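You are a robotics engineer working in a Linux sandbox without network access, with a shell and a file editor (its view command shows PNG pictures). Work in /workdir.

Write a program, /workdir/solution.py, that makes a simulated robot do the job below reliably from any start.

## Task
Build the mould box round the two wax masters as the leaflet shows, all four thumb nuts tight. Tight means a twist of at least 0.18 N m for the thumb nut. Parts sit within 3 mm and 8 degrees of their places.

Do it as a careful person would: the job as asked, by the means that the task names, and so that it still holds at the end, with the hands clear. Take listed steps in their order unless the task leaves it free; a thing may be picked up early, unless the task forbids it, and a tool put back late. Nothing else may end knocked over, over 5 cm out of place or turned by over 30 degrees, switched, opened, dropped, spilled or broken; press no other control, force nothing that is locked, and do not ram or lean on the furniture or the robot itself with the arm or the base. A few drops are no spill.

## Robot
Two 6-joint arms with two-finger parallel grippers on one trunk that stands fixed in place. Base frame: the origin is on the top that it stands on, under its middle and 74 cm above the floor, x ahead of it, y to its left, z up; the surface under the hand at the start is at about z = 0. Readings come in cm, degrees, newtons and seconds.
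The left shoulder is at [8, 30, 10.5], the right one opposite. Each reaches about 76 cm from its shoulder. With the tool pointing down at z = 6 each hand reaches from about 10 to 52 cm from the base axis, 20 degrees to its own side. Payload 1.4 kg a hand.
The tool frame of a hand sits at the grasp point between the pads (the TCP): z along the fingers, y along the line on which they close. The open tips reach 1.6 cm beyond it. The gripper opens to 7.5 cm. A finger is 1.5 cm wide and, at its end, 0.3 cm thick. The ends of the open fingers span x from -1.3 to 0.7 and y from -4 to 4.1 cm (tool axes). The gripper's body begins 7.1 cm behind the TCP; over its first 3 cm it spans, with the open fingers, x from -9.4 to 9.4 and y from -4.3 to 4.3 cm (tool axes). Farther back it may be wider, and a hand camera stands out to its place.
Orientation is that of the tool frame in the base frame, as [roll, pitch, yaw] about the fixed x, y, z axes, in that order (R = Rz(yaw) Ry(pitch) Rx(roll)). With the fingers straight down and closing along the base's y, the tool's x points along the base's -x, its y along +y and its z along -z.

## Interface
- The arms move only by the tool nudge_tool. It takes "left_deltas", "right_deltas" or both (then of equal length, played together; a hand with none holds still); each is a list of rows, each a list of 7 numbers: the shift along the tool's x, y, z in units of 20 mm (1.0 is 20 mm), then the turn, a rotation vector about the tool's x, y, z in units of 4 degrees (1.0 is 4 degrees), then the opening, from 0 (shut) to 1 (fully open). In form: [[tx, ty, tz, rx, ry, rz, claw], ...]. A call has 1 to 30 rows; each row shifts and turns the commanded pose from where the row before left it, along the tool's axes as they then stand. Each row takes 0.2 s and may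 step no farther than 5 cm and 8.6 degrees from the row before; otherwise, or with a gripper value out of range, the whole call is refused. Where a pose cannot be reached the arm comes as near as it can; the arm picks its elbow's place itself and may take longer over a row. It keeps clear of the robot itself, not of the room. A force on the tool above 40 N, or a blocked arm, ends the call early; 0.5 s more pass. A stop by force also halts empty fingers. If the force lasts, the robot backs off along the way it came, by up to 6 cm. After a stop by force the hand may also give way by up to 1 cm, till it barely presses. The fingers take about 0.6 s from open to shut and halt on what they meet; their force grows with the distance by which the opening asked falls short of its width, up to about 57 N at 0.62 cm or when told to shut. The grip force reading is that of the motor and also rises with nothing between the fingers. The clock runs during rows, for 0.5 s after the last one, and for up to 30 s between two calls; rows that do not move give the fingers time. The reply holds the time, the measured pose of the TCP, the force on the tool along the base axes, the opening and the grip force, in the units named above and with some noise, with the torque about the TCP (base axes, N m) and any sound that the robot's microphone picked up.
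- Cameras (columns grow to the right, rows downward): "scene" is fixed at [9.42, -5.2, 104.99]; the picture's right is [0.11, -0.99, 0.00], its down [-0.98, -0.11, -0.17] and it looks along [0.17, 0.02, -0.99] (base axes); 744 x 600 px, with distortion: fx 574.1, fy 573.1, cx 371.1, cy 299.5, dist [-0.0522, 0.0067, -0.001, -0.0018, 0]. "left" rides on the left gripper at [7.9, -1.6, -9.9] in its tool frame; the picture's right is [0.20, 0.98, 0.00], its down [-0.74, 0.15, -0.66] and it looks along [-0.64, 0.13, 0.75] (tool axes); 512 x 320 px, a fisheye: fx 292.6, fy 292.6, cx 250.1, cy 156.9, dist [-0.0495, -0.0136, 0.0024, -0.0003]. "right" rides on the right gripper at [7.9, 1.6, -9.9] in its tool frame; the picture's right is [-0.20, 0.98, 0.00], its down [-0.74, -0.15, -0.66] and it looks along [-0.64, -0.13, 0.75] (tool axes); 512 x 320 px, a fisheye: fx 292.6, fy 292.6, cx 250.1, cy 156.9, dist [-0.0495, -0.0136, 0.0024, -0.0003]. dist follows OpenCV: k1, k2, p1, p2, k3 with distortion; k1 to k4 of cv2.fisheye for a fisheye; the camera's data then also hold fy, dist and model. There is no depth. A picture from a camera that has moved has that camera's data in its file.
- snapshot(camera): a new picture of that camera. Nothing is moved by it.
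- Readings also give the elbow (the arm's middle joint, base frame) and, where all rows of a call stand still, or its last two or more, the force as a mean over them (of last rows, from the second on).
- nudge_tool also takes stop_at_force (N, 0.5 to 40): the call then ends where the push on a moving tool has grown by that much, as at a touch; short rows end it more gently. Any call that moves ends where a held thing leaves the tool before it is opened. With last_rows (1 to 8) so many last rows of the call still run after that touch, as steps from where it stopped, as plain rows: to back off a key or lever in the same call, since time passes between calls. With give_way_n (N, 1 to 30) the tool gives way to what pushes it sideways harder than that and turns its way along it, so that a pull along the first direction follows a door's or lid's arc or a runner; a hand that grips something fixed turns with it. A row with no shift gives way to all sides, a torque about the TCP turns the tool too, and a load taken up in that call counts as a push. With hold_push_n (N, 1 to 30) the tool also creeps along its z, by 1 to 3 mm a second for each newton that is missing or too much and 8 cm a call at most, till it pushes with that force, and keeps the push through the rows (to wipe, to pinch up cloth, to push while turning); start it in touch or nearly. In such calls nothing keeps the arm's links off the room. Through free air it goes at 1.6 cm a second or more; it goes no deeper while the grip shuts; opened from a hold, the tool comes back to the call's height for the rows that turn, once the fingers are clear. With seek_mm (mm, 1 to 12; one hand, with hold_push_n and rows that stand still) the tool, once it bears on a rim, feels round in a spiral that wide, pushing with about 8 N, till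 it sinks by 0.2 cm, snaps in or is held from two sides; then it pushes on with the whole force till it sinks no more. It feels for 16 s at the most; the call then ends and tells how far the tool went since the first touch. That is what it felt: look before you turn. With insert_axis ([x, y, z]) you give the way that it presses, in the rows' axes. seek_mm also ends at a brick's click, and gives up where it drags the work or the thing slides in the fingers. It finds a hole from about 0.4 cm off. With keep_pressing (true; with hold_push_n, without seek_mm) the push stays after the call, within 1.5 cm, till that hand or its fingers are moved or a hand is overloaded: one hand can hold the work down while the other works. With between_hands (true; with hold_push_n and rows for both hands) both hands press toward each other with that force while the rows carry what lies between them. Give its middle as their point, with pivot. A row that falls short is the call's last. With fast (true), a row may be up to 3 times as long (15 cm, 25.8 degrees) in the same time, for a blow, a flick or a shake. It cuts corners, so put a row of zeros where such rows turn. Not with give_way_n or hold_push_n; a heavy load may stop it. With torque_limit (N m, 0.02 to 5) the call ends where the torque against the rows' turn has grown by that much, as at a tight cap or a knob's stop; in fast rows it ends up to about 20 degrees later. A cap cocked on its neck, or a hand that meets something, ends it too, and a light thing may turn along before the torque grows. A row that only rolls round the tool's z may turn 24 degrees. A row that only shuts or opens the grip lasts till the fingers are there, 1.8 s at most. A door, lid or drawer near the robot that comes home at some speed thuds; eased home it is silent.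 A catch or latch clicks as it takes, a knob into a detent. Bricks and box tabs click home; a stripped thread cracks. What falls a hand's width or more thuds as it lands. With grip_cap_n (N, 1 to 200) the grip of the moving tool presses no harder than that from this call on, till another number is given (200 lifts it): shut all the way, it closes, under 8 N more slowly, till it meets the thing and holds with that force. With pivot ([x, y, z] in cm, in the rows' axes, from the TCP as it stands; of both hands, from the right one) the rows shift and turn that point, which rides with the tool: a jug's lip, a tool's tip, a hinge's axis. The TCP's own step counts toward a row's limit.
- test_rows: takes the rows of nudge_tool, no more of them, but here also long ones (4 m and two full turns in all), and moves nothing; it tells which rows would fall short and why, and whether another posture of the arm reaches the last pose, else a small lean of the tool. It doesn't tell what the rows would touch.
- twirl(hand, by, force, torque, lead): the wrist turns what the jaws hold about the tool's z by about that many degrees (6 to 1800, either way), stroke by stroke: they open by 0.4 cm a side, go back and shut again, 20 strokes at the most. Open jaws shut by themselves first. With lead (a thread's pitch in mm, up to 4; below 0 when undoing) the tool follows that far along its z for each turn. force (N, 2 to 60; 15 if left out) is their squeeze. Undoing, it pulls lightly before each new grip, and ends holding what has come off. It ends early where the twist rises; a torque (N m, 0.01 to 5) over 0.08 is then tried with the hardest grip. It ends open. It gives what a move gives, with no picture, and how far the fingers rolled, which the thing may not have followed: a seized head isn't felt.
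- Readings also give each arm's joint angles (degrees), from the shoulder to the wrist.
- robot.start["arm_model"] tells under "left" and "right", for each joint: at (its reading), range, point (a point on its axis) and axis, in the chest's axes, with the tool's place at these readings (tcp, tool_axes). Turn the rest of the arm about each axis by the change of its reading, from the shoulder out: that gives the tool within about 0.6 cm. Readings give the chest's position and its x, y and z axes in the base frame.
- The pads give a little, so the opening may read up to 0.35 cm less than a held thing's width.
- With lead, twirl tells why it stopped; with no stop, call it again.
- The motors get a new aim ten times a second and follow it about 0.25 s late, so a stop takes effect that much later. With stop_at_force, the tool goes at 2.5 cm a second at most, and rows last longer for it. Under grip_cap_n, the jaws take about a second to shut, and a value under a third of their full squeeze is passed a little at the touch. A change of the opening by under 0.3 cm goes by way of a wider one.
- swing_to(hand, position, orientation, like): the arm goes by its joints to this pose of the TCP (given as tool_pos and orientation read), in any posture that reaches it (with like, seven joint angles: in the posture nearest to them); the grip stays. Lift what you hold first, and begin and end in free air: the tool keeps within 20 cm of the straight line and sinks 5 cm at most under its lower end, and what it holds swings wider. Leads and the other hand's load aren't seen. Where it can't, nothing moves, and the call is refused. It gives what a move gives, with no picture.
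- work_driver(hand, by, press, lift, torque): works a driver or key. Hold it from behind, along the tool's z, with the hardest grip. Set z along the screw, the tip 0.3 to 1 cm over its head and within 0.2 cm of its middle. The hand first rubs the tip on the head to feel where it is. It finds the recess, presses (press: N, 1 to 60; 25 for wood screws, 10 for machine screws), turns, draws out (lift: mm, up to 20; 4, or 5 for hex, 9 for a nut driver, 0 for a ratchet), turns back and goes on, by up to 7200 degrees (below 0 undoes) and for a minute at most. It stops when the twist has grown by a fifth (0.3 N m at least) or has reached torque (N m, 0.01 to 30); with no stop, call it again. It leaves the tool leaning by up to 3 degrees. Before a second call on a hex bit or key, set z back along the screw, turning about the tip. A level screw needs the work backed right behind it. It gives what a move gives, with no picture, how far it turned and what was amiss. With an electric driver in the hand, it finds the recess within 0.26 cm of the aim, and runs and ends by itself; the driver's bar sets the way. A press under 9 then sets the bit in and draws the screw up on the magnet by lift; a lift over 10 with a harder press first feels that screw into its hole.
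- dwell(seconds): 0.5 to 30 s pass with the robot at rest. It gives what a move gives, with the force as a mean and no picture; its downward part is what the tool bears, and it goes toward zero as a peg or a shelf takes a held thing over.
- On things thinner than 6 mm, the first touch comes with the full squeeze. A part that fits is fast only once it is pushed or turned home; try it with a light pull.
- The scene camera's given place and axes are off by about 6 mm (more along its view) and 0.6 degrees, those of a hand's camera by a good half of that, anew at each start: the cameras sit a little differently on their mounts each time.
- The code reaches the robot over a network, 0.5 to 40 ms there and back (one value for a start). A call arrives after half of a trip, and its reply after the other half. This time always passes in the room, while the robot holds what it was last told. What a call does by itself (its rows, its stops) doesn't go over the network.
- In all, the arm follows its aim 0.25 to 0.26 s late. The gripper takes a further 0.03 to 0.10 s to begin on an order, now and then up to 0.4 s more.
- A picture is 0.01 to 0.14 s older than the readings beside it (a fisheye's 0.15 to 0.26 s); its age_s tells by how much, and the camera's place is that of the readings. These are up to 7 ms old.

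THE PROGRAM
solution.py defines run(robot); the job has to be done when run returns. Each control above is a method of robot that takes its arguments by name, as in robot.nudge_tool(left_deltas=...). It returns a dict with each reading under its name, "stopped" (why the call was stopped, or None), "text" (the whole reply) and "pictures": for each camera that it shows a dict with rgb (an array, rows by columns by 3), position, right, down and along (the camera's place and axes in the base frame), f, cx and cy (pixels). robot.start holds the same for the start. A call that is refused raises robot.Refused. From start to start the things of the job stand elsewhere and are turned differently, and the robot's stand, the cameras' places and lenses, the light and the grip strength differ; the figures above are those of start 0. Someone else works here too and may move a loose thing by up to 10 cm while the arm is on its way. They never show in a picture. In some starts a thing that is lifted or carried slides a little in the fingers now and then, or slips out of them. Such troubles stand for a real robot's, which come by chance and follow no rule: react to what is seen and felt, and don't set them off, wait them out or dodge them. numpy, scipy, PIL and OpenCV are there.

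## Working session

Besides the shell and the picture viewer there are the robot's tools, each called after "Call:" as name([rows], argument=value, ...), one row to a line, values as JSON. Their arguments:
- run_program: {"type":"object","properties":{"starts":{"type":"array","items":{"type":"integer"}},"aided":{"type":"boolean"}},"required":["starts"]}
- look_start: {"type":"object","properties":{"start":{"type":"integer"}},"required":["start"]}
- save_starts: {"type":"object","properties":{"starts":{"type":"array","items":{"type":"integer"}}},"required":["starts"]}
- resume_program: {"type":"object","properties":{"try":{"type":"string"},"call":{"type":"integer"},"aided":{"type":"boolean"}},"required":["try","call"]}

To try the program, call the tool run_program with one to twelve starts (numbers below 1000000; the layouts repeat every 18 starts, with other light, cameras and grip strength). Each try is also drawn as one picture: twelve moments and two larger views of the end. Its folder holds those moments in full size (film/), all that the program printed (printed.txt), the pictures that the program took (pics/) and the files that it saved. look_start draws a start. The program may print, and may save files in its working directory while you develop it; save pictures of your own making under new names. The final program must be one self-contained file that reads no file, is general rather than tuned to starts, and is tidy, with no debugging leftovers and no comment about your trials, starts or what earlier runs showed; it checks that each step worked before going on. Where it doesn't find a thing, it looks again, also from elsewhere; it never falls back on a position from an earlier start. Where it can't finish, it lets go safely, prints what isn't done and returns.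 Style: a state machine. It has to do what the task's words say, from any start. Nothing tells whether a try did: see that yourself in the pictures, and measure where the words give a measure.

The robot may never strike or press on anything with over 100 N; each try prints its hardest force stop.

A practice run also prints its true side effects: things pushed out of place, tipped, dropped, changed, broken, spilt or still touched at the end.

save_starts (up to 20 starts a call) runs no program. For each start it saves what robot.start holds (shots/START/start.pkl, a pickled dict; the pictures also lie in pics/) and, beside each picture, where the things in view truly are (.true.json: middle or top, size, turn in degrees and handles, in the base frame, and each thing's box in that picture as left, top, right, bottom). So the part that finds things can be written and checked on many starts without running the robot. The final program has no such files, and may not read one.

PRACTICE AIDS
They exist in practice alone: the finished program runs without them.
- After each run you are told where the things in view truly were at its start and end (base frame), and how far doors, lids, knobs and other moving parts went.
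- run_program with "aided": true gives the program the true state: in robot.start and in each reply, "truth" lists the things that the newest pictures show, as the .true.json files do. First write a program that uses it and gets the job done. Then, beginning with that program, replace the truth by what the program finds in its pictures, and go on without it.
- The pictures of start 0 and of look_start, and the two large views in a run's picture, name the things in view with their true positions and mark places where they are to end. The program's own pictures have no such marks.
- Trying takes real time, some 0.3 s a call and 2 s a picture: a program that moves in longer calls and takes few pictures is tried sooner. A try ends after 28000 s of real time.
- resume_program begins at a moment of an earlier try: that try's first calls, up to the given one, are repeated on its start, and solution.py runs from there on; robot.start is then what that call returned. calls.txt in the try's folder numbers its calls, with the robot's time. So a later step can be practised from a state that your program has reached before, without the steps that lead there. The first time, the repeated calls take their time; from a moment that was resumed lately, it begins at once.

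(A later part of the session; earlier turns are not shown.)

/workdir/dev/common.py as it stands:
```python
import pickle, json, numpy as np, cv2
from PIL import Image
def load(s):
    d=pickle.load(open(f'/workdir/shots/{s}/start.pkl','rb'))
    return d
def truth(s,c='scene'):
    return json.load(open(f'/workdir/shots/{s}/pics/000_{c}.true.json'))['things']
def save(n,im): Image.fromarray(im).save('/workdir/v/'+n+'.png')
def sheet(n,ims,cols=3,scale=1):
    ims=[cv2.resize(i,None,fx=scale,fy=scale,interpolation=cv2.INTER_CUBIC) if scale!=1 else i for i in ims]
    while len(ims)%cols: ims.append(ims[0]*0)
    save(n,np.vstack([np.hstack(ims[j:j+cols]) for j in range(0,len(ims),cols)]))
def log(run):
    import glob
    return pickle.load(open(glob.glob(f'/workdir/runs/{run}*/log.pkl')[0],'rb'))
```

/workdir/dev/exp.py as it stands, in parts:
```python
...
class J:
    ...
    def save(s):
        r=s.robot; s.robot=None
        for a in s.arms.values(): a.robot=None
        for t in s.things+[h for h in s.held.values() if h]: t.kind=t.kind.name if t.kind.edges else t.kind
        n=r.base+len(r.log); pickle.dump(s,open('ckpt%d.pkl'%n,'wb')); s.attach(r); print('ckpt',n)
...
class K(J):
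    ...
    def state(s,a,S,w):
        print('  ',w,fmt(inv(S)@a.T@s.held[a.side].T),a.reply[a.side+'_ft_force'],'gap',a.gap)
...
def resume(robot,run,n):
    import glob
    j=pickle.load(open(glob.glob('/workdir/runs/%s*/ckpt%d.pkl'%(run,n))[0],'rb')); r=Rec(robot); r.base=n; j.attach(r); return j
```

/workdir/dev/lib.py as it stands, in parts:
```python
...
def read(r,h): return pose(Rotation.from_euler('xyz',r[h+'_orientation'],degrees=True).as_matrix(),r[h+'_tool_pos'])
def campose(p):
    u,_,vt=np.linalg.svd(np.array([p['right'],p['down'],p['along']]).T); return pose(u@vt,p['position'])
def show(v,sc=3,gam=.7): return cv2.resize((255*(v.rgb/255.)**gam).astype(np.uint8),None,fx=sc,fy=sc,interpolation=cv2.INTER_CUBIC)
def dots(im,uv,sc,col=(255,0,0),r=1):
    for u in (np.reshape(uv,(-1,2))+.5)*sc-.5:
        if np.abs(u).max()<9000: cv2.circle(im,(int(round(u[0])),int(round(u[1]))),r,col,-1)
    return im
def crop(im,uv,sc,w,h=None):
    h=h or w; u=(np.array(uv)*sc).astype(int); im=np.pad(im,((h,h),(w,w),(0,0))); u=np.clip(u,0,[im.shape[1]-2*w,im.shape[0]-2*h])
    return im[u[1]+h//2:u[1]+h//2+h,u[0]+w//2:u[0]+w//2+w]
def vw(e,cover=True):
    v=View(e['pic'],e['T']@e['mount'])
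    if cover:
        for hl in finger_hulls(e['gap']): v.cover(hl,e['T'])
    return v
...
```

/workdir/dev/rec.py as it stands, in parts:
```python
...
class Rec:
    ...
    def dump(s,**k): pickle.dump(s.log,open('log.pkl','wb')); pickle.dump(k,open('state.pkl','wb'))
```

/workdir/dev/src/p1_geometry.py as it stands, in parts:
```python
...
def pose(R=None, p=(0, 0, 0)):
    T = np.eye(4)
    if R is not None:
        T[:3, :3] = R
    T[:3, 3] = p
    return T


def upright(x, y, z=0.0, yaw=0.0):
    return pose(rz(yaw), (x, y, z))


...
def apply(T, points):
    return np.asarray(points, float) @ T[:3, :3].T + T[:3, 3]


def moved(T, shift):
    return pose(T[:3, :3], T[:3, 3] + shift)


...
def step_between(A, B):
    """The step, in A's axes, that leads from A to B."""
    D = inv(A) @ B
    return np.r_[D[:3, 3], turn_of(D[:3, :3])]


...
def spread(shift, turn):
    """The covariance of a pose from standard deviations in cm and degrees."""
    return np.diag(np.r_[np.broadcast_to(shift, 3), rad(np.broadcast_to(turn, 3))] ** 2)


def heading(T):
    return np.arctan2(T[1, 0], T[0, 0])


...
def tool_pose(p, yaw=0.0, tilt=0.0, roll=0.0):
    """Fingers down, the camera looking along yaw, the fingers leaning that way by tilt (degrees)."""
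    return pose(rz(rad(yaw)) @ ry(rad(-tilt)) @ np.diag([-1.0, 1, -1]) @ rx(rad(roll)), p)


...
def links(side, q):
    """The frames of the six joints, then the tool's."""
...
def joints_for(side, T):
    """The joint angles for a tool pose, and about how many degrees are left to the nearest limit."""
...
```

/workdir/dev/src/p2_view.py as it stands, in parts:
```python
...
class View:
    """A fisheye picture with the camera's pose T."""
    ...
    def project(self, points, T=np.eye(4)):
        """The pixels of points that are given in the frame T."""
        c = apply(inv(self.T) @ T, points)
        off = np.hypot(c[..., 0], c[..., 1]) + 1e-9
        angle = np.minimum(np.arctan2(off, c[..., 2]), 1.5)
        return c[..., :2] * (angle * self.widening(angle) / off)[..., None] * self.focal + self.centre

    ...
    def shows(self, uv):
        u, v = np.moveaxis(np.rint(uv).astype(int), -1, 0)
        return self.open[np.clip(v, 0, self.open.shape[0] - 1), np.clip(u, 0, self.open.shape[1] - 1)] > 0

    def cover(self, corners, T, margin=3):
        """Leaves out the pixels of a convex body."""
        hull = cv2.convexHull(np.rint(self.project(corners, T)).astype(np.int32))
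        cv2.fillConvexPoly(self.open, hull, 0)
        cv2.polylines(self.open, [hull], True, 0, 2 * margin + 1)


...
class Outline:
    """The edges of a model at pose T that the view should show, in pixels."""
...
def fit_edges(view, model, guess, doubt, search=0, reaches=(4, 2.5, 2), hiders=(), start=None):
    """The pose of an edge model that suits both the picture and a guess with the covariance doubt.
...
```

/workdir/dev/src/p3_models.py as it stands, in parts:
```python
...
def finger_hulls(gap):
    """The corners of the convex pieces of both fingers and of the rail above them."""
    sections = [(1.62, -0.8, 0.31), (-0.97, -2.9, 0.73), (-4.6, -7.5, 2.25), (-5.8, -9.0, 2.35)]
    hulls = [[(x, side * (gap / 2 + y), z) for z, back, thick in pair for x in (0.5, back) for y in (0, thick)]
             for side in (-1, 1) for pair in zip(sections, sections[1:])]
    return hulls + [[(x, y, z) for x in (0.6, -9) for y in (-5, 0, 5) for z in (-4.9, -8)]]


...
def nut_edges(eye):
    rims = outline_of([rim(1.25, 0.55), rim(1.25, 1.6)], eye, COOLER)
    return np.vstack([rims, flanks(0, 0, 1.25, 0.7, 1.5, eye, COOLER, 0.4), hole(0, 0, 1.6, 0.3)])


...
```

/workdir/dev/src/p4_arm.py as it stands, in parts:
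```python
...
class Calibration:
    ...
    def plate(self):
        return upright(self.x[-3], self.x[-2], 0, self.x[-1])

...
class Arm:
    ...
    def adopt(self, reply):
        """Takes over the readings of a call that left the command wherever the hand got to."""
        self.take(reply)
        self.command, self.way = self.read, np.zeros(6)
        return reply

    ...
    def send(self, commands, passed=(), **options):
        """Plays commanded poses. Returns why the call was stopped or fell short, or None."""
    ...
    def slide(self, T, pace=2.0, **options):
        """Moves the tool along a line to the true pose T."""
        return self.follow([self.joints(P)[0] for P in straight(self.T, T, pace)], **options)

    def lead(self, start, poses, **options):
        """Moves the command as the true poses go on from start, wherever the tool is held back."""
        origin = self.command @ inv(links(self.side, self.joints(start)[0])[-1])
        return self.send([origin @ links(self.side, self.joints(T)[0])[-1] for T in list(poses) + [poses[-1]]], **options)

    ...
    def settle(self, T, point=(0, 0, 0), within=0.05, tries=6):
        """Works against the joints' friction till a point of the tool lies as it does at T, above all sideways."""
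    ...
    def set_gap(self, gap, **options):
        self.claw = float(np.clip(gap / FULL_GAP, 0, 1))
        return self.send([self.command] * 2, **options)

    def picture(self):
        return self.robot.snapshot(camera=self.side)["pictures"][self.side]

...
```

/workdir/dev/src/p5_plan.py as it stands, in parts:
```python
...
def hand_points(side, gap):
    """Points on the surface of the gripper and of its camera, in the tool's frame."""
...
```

```bash
cd /workdir/dev; python - <<'E'
from common import *
from lib import *
L=[e for e in log('020') if 'pic' in e]
ims=[]; sc=3
for e in L[-5:]:
    v=vw(e); S=e['plate']@upright(-4,6,6.9)
    fs=[fit_edges(v,lambda eye:nut_edges(eye)[:-14],moved(S,z*Z),spread([.02,.02,.3],.3),reaches=(5,3,2,2)) for z in (0,.4,.8,1.2,1.7)]
    f=max(fs,key=lambda f:f.agreement); print(e['n'],e['tag'],'%.2f'%f.agreement,(inv(S)@f.T)[:3,3])
    im=show(v,sc); dots(im,Outline(v,nut_edges,f.T).uv,sc,(255,0,255)); ims.append(np.ascontiguousarray(crop(im,v.project([0,0,1],S),sc,380,460)))
sheet('a',ims,5)
E
cat /workdir/runs/020_start0/calls.txt | tail -8 | cut -c1-200
```

```text
382 nut over 0.89 [-0.02  0.02  1.65]
391 nut entry 0.95 [-0.    0.01  0.83]
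393 twirl 0.80 [-0.01  0.01  0.64]
395 twirl 0.81 [ 0.01 -0.    0.38]
397 twirl 0.76 [-0.04 -0.01  0.11]
390 491.8 s nudge_tool
391 491.9 s snapshot
392 527.4 s twirl
393 527.4 s snapshot
394 601.9 s twirl
395 601.9 s snapshot
396 700.4 s twirl
397 700.4 s snapshot
```

View /workdir/v/a.png

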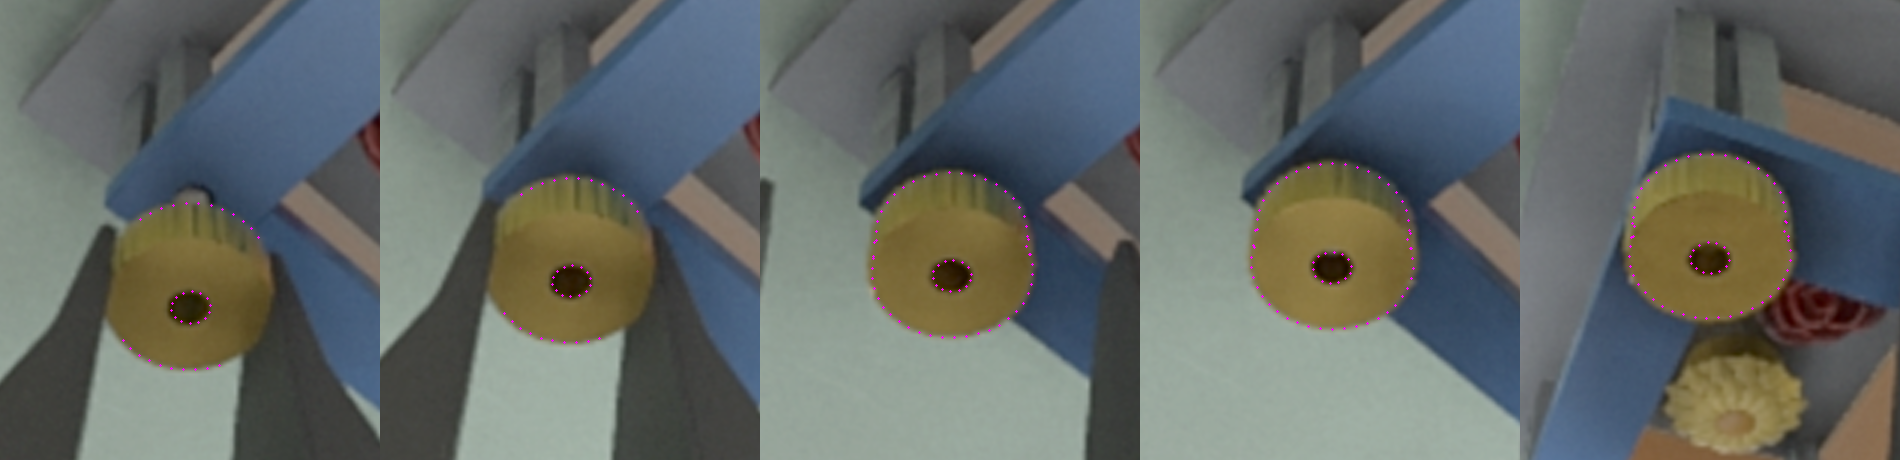

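```bash
cd /workdir/dev; cat > ../solution.py <<'E'
import sys; sys.path.insert(0,'/workdir/dev')
from exp import *
import time
def run(robot):
    j=resume(robot,'020',391); L,R=j.arms['left'],j.arms['right']; j.robot.base=397
    try:
        a=L; a.claw=1; a.adopt(j.robot.dwell(seconds=.5)); S=j.calibration.plate@upright(-4,6,6.9); H=j.held['left']
        t=time.time()
        r=j.robot.twirl(hand='left',by=720,force=15,lead=1.3,torque=.25); a.adopt(r)
        print(r['clock'],time.time()-t); j.state(a,S,'twirl'); print(deg(a.q)); j.robot.tag='twirl'; a.picture()
        T=tool_pose(S[:3,3]+1.9*Z,deg(heading(a.T))+180); a.set_gap(3.5); a.slide(T); a.settle(T); j.save()
        a.set_gap(0,grip_cap_n=200); a.send([a.command]*4); T0=a.T; out=[]
        for k in list(range(3,40,3))+list(range(36,-1,-6)):
            a.lead(T0@pose(rz(rad(out[-1][0] if out else 0))),[T0@pose(rz(rad(k)))]); r=a.reply
            out.append((k,deg(step_between(T0,a.T)[5]),r['left_ft_torque'][2],*r['left_ft_force'][:2],a.gap))
        print(np.array(out)); a.set_gap(4); a.picture()
    finally: j.robot.dump(x=j.calibration.x)
E
```

```text
(no output)
```

Call:
resume_program(try="020_start0", call=397)

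```text
start 0: the program ran to its end; ended at 804 s after 34 calls; force stops 0; side effects: none; picture: runs/021_start0/film.png
truly, at the start (base frame, cm): red master rose middle [17.4, -8.1, 1.3], turned -2.0 degrees; yellow master daisy middle [12.5, -15.7, 1.1], turned 34.0 degrees; grooved post middle [17.3, 9.1, 2.3], turned -145.0 degrees; grooved post middle [45.5, 30.2, 2.3], turned -26.0 degrees; grooved post middle [21.4, 17.2, 2.3], turned 58.0 degrees; grooved post middle [33.0, 22.6, 2.3], turned 36.0 degrees; long amber wall middle [49.4, -28.6, 3.0], turned -95.0 degrees; long amber wall middle [45.2, -28.2, 3.0], turned -95.0 degrees; short amber wall middle [41.0, -27.8, 3.0], turned -95.0 degrees; short amber wall middle [36.8, -27.4, 3.0], turned -95.0 degrees; blue top frame middle [48.6, 5.7, 1.6], turned -89.0 degrees; thumb nut middle [25.0, 30.7, 0.8], turned 26.0 degrees; thumb nut middle [14.0, 21.5, 0.8], turned 131.0 degrees; thumb nut middle [28.6, 7.4, 0.8], turned -34.0 degrees; thumb nut middle [32.4, 14.2, 0.8], turned -156.0 degrees; wall rest middle [43.1, -28.0, 0.9], turned -95.0 degrees
truly, at the end (base frame, cm): red master rose middle [32.5, -2.9, 2.9], turned -16.0 degrees; yellow master daisy middle [32.5, -8.1, 2.7], turned 75.0 degrees; grooved post middle [36.5, 0.5, 3.9], turned -89.0 degrees; grooved post middle [36.5, -11.5, 3.9], turned 0.0 degrees; grooved post middle [28.5, 0.5, 3.8], turned 92.0 degrees; grooved post middle [28.5, -11.5, 3.9], turned 0.0 degrees; long amber wall middle [28.5, -5.5, 3.8], turned -90.0 degrees; long amber wall middle [36.5, -5.5, 3.8], turned -90.0 degrees; short amber wall middle [32.6, -11.5, 3.8], turned -180.0 degrees; short amber wall middle [32.5,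 0.5, 3.8], turned 180.0 degrees; blue top frame middle [32.6, -5.6, 6.5], turned -90.0 degrees; thumb nut middle [28.5, 0.5, 7.7], turned 164.0 degrees; thumb nut middle [14.0, 21.5, 0.8], turned 131.0 degrees; thumb nut middle [28.6, 7.4, 0.8], turned -34.0 degrees; thumb nut middle [32.4, 14.2, 0.8], turned -156.0 degrees; mould box plate middle [32.5, -5.5, 4.1], turned -90.0 degrees
  >> 399 the twist at the wrist rose to the torque asked for | fingers rolled: 388.0 strokes: 4
772.8 174.77501320838928
   twirl [0.24 0.58 0.13] tilt[0.73 1.39] [-0.5, 0.8, 0.3] gap 7.51
[-56.85  27.87 -12.07  74.92  -1.03  53.77]
ckpt 407
[[ 3.    0.56  0.28 -0.6  -0.8   2.35]
 [ 6.    2.67  0.38 -1.1  -0.9   2.35]
 [ 9.    5.17  0.45 -0.9  -0.6   2.35]
 [12.    7.97  0.47  0.   -0.9   2.35]
 [15.   10.77  0.49 -0.7   0.1   2.35]
 [18.   13.58  0.68  0.8  -2.3   2.35]
 [21.   16.18  0.57 -0.7   0.    2.35]
 [24.   18.58  0.65 -1.4  -0.6   2.35]
 [27.   21.78  0.67 -0.4   0.    2.38]
 [30.   24.48  0.64 -0.5  -0.1   2.38]
 [33.   28.18  0.64 -1.4  -1.3   2.4 ]
 [36.   31.68  0.52  0.2  -1.7   2.4 ]
 [39.   34.53  0.56 -1.7  -0.4   2.43]
 [36.   34.51  0.16  1.5   0.2   2.43]
 [30.   32.79 -0.28  1.5   1.    2.43]
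 [24.   27.38 -0.32  1.1  -0.5   2.4 ]
 [18.   21.18 -0.23  1.4  -0.7   2.35]
 [12.   16.24 -0.43  0.8   0.2   2.35]
 [ 6.   11.29 -0.55  2.5   0.9   2.35]
 [ 0.    4.79 -0.48  1.4  -0.4   2.35]]
```

```bash
cd /workdir/runs; for r in 014 019 020 021; do d=$(ls -d ${r}_*); echo $d; ls -l --time-style=+%T $d/solution.py $d/log.pkl $d/film.png $d/ckpt* | awk '{print $6,$7}'; done; tail -1 014_start0/calls.txt 019_start0/calls.txt 2>/dev/null; for d in 014_start0 019_start0; do tail -n1 $d/calls.txt; done; python - <<'E'
import sys; sys.path.insert(0,'/workdir/dev')
from common import *
for e in log('021'):
    if e['call']=='twirl': print(e['r']['text'])
E
```

```text
014_start0
09:26:21 014_start0/ckpt173.pkl
00:00:00 014_start0/film.png
09:27:25 014_start0/log.pkl
09:21:18 014_start0/solution.py
019_start0
10:10:04 019_start0/ckpt335.pkl
10:10:51 019_start0/ckpt368.pkl
00:00:00 019_start0/film.png
10:10:51 019_start0/log.pkl
10:05:18 019_start0/solution.py
020_start0
10:18:20 020_start0/ckpt391.pkl
00:00:00 020_start0/film.png
10:25:09 020_start0/log.pkl
10:13:20 020_start0/solution.py
021_start0
10:44:36 021_start0/ckpt407.pkl
00:00:00 021_start0/film.png
10:45:51 021_start0/log.pkl
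10:33:56 021_start0/solution.py
210 296.7 s snapshot
368 463.2 s nudge_tool
clock: 772.8
left_tool_pos: [28.76, 1.1, 8.88]
left_orientation: [-178.8, 0.4, 69.4]
left_ft_force: [-0.5, 0.8, 0.3]
left_mean force: [-0.35, 0.67, -0.31]
left_ft_torque: [0.0, 0.01, -0.02]
left_finger_gap: 7.51
left_grasp_force: 0.1
left_joint angles: [56.8, 27.9, 0.0, 77.9, 75.0, 89.0, -53.8]
left_elbow: [13.89, 17.99, 33.79]
right_tool_pos: [26.05, -36.22, 17.07]
right_orientation: [-177.4, 11.7, -177.0]
right_ft_force: [0.1, -0.5, 0.3]
right_mean force: [-0.04, -0.08, 0.04]
right_ft_torque: [-0.01, 0.01, 0.01]
right_finger_gap: 2.94
right_grasp_force: 0.0
right_joint angles: [-14.5, -14.2, 0.0, 105.7, 76.7, 89.0, -17.1]
right_elbow: [1.61, -28.9, 36.09]
chest position: [0.0, -0.01, 10.49]
chest axes: [[1.0, 0.0, 0.0], [0.0, 1.0, 0.0], [0.0, 0.0, 1.0]]
fingers rolled: 388.0
strokes: 4
stopped: the twist at the wrist rose to the torque asked for
```

```bash
cd /workdir/runs; ls -l --time-style=+%T 006_*/solution.py 006_*/*.pkl | awk '{print $6,$7}'; for d in 006_*; do tail -n1 $d/calls.txt; done; nproc; free -m | head -2; du -sh /workdir/runs; df -h /workdir | tail -1
```

```text
08:26:36 006_start10/log.pkl
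08:23:40 006_start10/solution.py
08:26:43 006_start16/log.pkl
08:23:40 006_start16/solution.py
08:26:35 006_start4/log.pkl
08:23:41 006_start4/solution.py
97 149.9 s nudge_tool
98 165.8 s nudge_tool
97 148.8 s nudge_tool
2
               total        used        free      shared  buff/cache   available
Mem:            3984         316        3682          13         204        3667
570M	/workdir/runs
/dev/vda        252G  2.1G   80G   3% /
```

```bash
cd /workdir/dev; python - <<'E'
from common import *
from lib import *
ims=[]
for s in range(18):
    p=load(s)['pictures']['scene']; T=campose(p); n=4
    xs=np.arange(80,-5,-1/n); ys=np.arange(60,-60,-1/n); P=np.stack(np.meshgrid(ys,xs),-1)[...,::-1]; P=np.dstack([P,0*P[...,0]])
    c=apply(inv(T),P.reshape(-1,3)); K=np.array([[p['f'],0,p['cx']],[0,p.get('fy',p['f']),p['cy']],[0,0,1]]); d=np.array(p.get('dist',[0]*5),float)
    uv=(cv2.fisheye.projectPoints(c[None],np.zeros(3),np.zeros(3),K,d)[0] if p.get('model')=='fisheye' else cv2.projectPoints(c,np.zeros(3),np.zeros(3),K,d)[0]).reshape(P.shape[:2]+(2,)).astype(np.float32)
    im=cv2.remap((255*(p['rgb']/255.)**.75).astype(np.uint8),uv[...,0],uv[...,1],cv2.INTER_LINEAR)
    for x in (50,60): im[(80-x)*n,::4]=(255,0,0)
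    cv2.putText(im,'%d %s'%(s,np.round(T[:3,3]).astype(int)),(5,335),0,.5,(255,255,0),1); ims.append(im)
sheet('a',ims,4)
E
```

```text
(no output)
```

View /workdir/v/a.png

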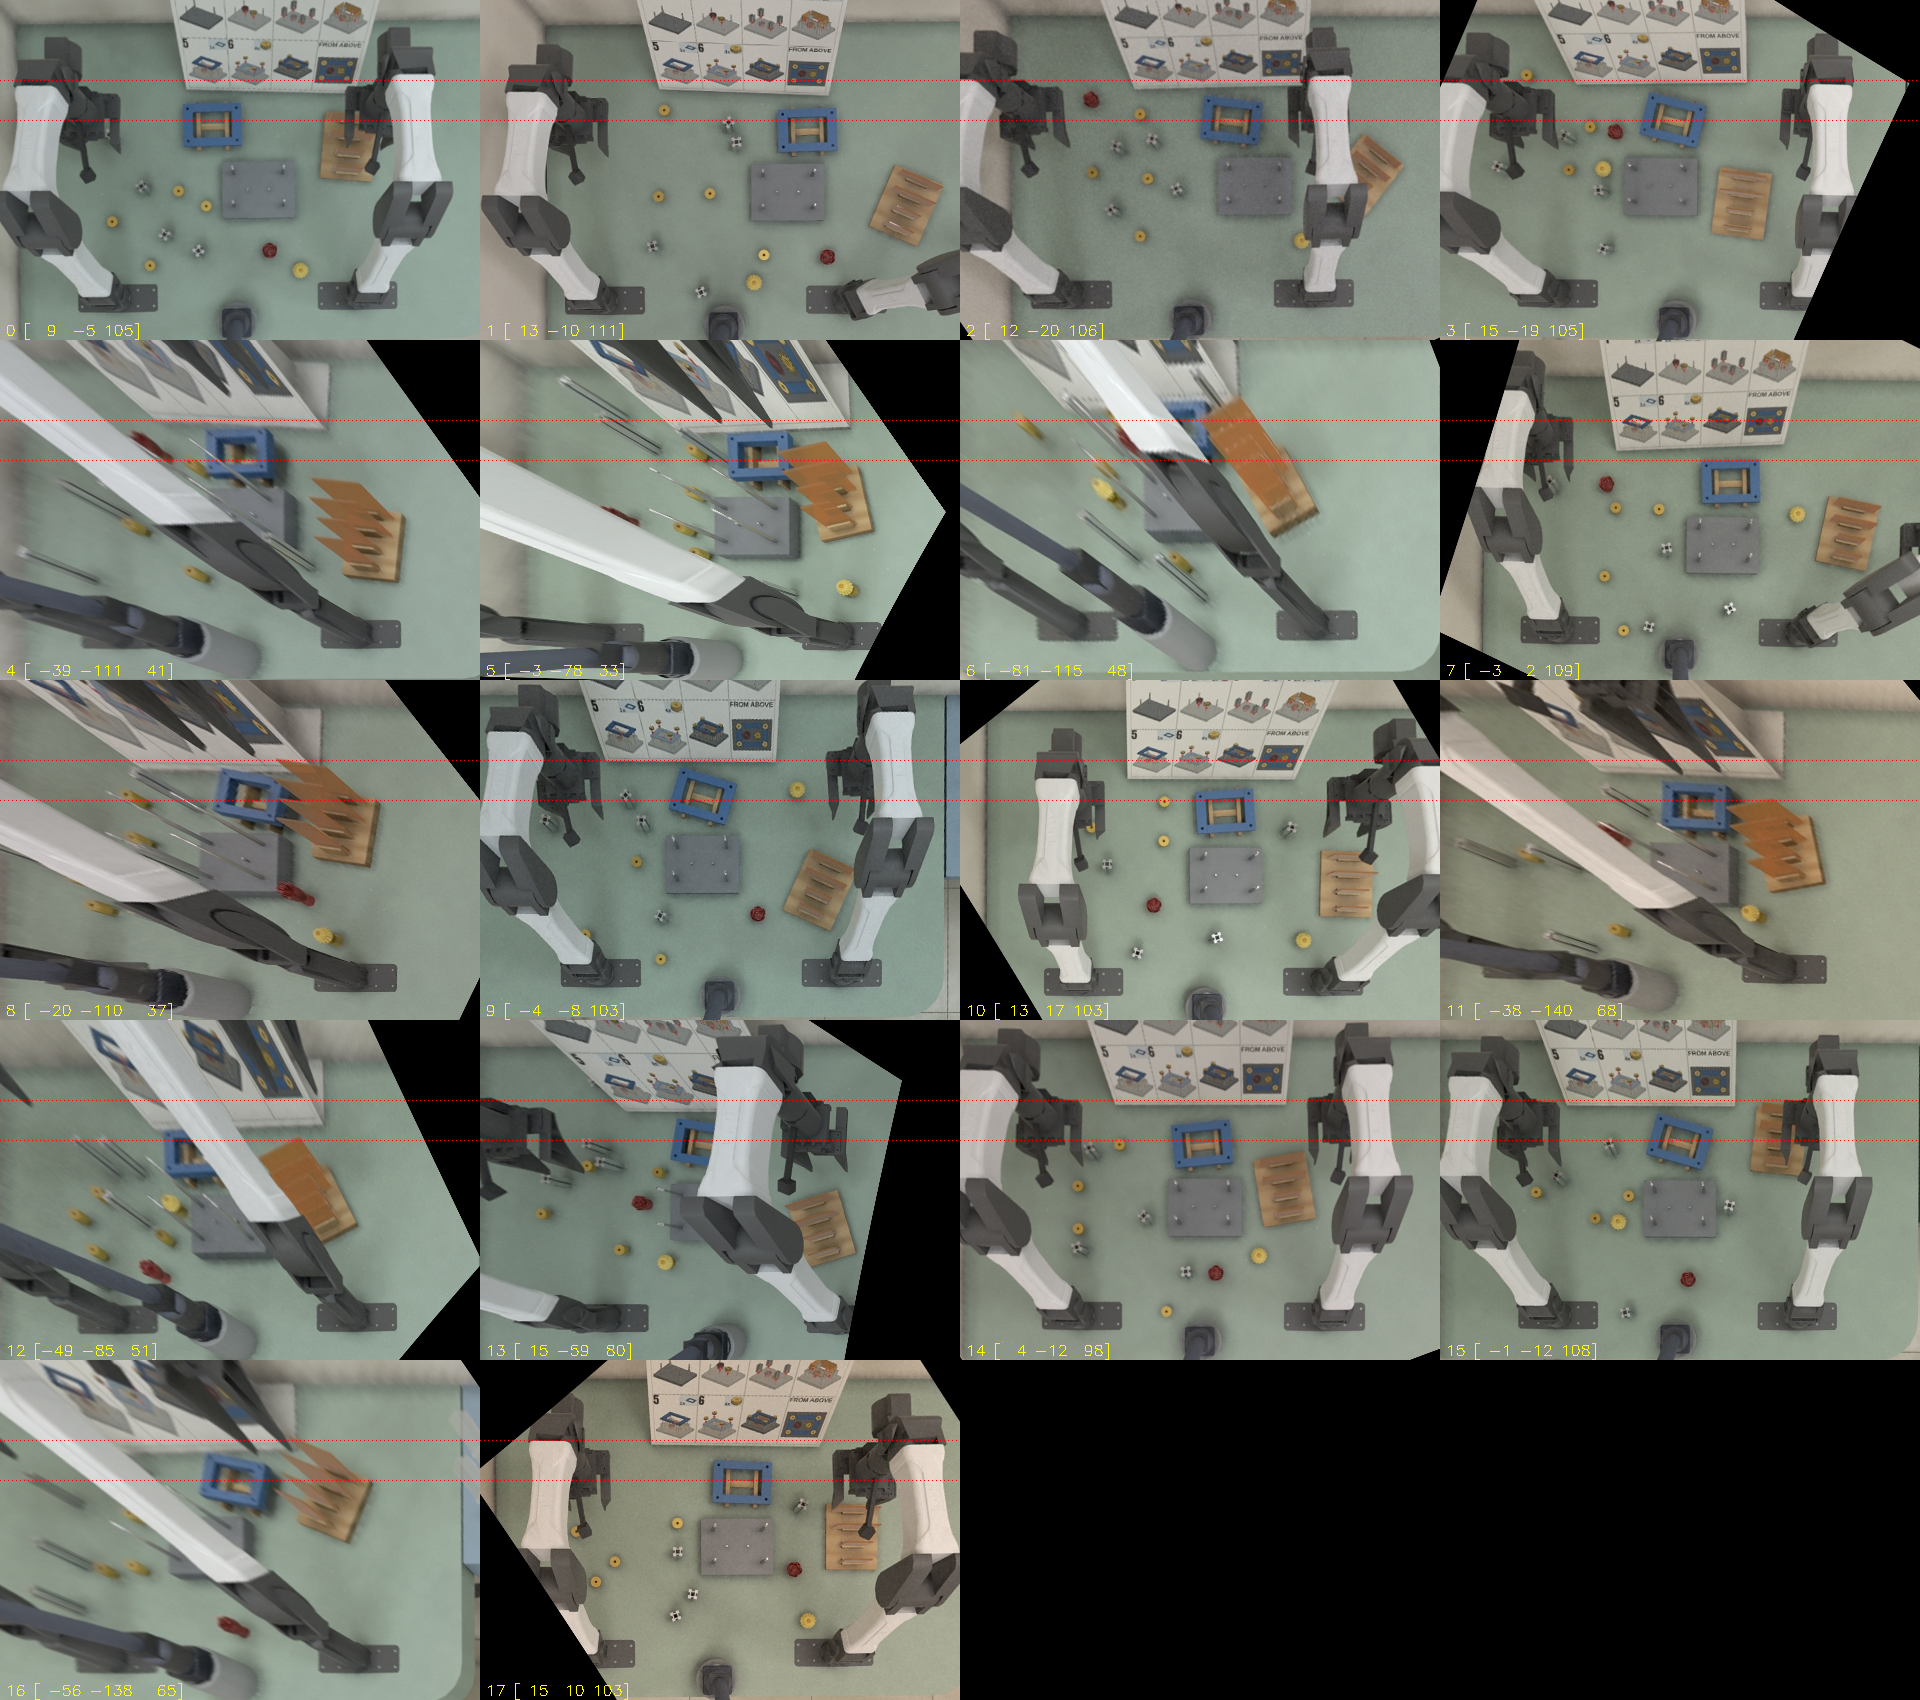

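```bash
cd /workdir/dev; cat > c6.py <<'E'
from common import *
from lib import *
import itertools
st=load(0); pic=st['pictures']['left']; mount=inv(read(st,'left'))@campose(pic)
v=View(pic,mount)
for h in finger_hulls(7.5): v.cover(h,np.eye(4),8)
v.open[:14]=0; v.open[-14:]=0; v.open[:,:14]=0; v.open[:,-14:]=0
cells=np.array([(x,y,2) for x in np.arange(5,66,3) for y in np.arange(-7,51,3) if not (x<13 and 19<y<41) and not (x>55 and y<25) and np.hypot(x,y)>6],float)
hand=hand_points('left',7.5); C=[]
for x,y,z,yaw,tilt,roll in itertools.product((14,20,26,32,38),(0,6,12,18,24,30,36),(16,21,26),range(-120,121,30),(-30,-15,0,15),(-30,-15,0,15,30)):
    T=tool_pose((x,y,z),yaw,tilt,roll); q,m=joints_for('left',T)
    if m<9: continue
    P=apply(T,hand)
    if (P[:,0]-.25*np.maximum(P[:,2]-10,0)).max()>47 or P[:,1].max()>49 or P[:,2].min()<13 or np.hypot(P[:,0],P[:,1]).min()<10: continue
    eye=(T@mount)[:3,3]; d=cells-eye; r=norm(d,axis=1); ok=v.shows(v.project(cells,inv(T)))&(r<50)&(-d[:,2]/r>.55)
    F=links('left',q); pts=np.vstack([np.linspace(a,b,8) for a,b in ((F[0][:3,3]*[1,1,0],F[1][:3,3]),(F[1][:3,3],F[2][:3,3]),(F[2][:3,3],F[3][:3,3]))])-eye
    u=d/r[:,None]; t=np.clip(u@pts.T,0,r[:,None]); ok&=(norm(pts[None]-t[...,None]*u[:,None],axis=2).min(1)>6)
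    C.append(((x,y,z,yaw,tilt,roll),ok,q,ok*(1.4-r/50)))
print(len(C),len(cells)); n=np.zeros(len(cells)); OK=np.array([c[3] for c in C])
import random
def best(k,base):
    sel=[]
    for it in range(k*4):
        if len(sel)==k: sel.pop(0)
        n=base+sum((C[i][1] for i in sel),np.zeros(len(cells))); sc=OK@(0.12**n)
        for i in sel+old: sc-=0.5*sc*np.array([np.abs(c[2]-C[i][2]).max()<.5 for c in C])
        sel.append(int(sc.argmax()))
    return sel
old=[]
for k in (4,3):
    sel=best(k,n); old+=sel
    for i in sel: n+=C[i][1]; print(C[i][0],deg(C[i][2]).round(),C[i][1].sum())
    print('unseen',(n==0).sum(),'once',(n==1).sum(),cells[n==0][:,:2].astype(int).tolist())
E
python c6.py
```

```text
1365 353
(32, 30, 16, 120, -30, 15) [  26.  -26.   38.   58.  -28. -102.] 122
(26, 18, 16, 30, 0, 15) [-16. -13.  20.  72. -10. -47.] 129
(26, 0, 16, 60, -30, 15) [ -38.   -3.   22.   50.  -26. -107.] 81
(26, 36, 16, -120, -30, 0) [-18. -30.  39.  75.  29. 104.] 137
unseen 20 once 206 [[20, 2], [29, 50], [32, 47], [32, 50], [35, -4], [35, -1], [35, 44], [35, 47], [35, 50], [38, 44], [38, 47], [38, 50], [41, 14], [41, 44], [41, 47], [41, 50], [65, 26], [65, 29], [65, 41], [65, 50]]
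(38, 36, 16, 60, 0, 15) [ 21.  10.  -2.  73. -12. -40.] 97
(32, 0, 21, 60, -15, 15) [ -38.   11.  -10.   73.  -12. -102.] 122
(38, 36, 16, 90, 0, 15) [ 21.   1.   7.  68.  -5. -70.] 107
unseen 0 once 54 []
```

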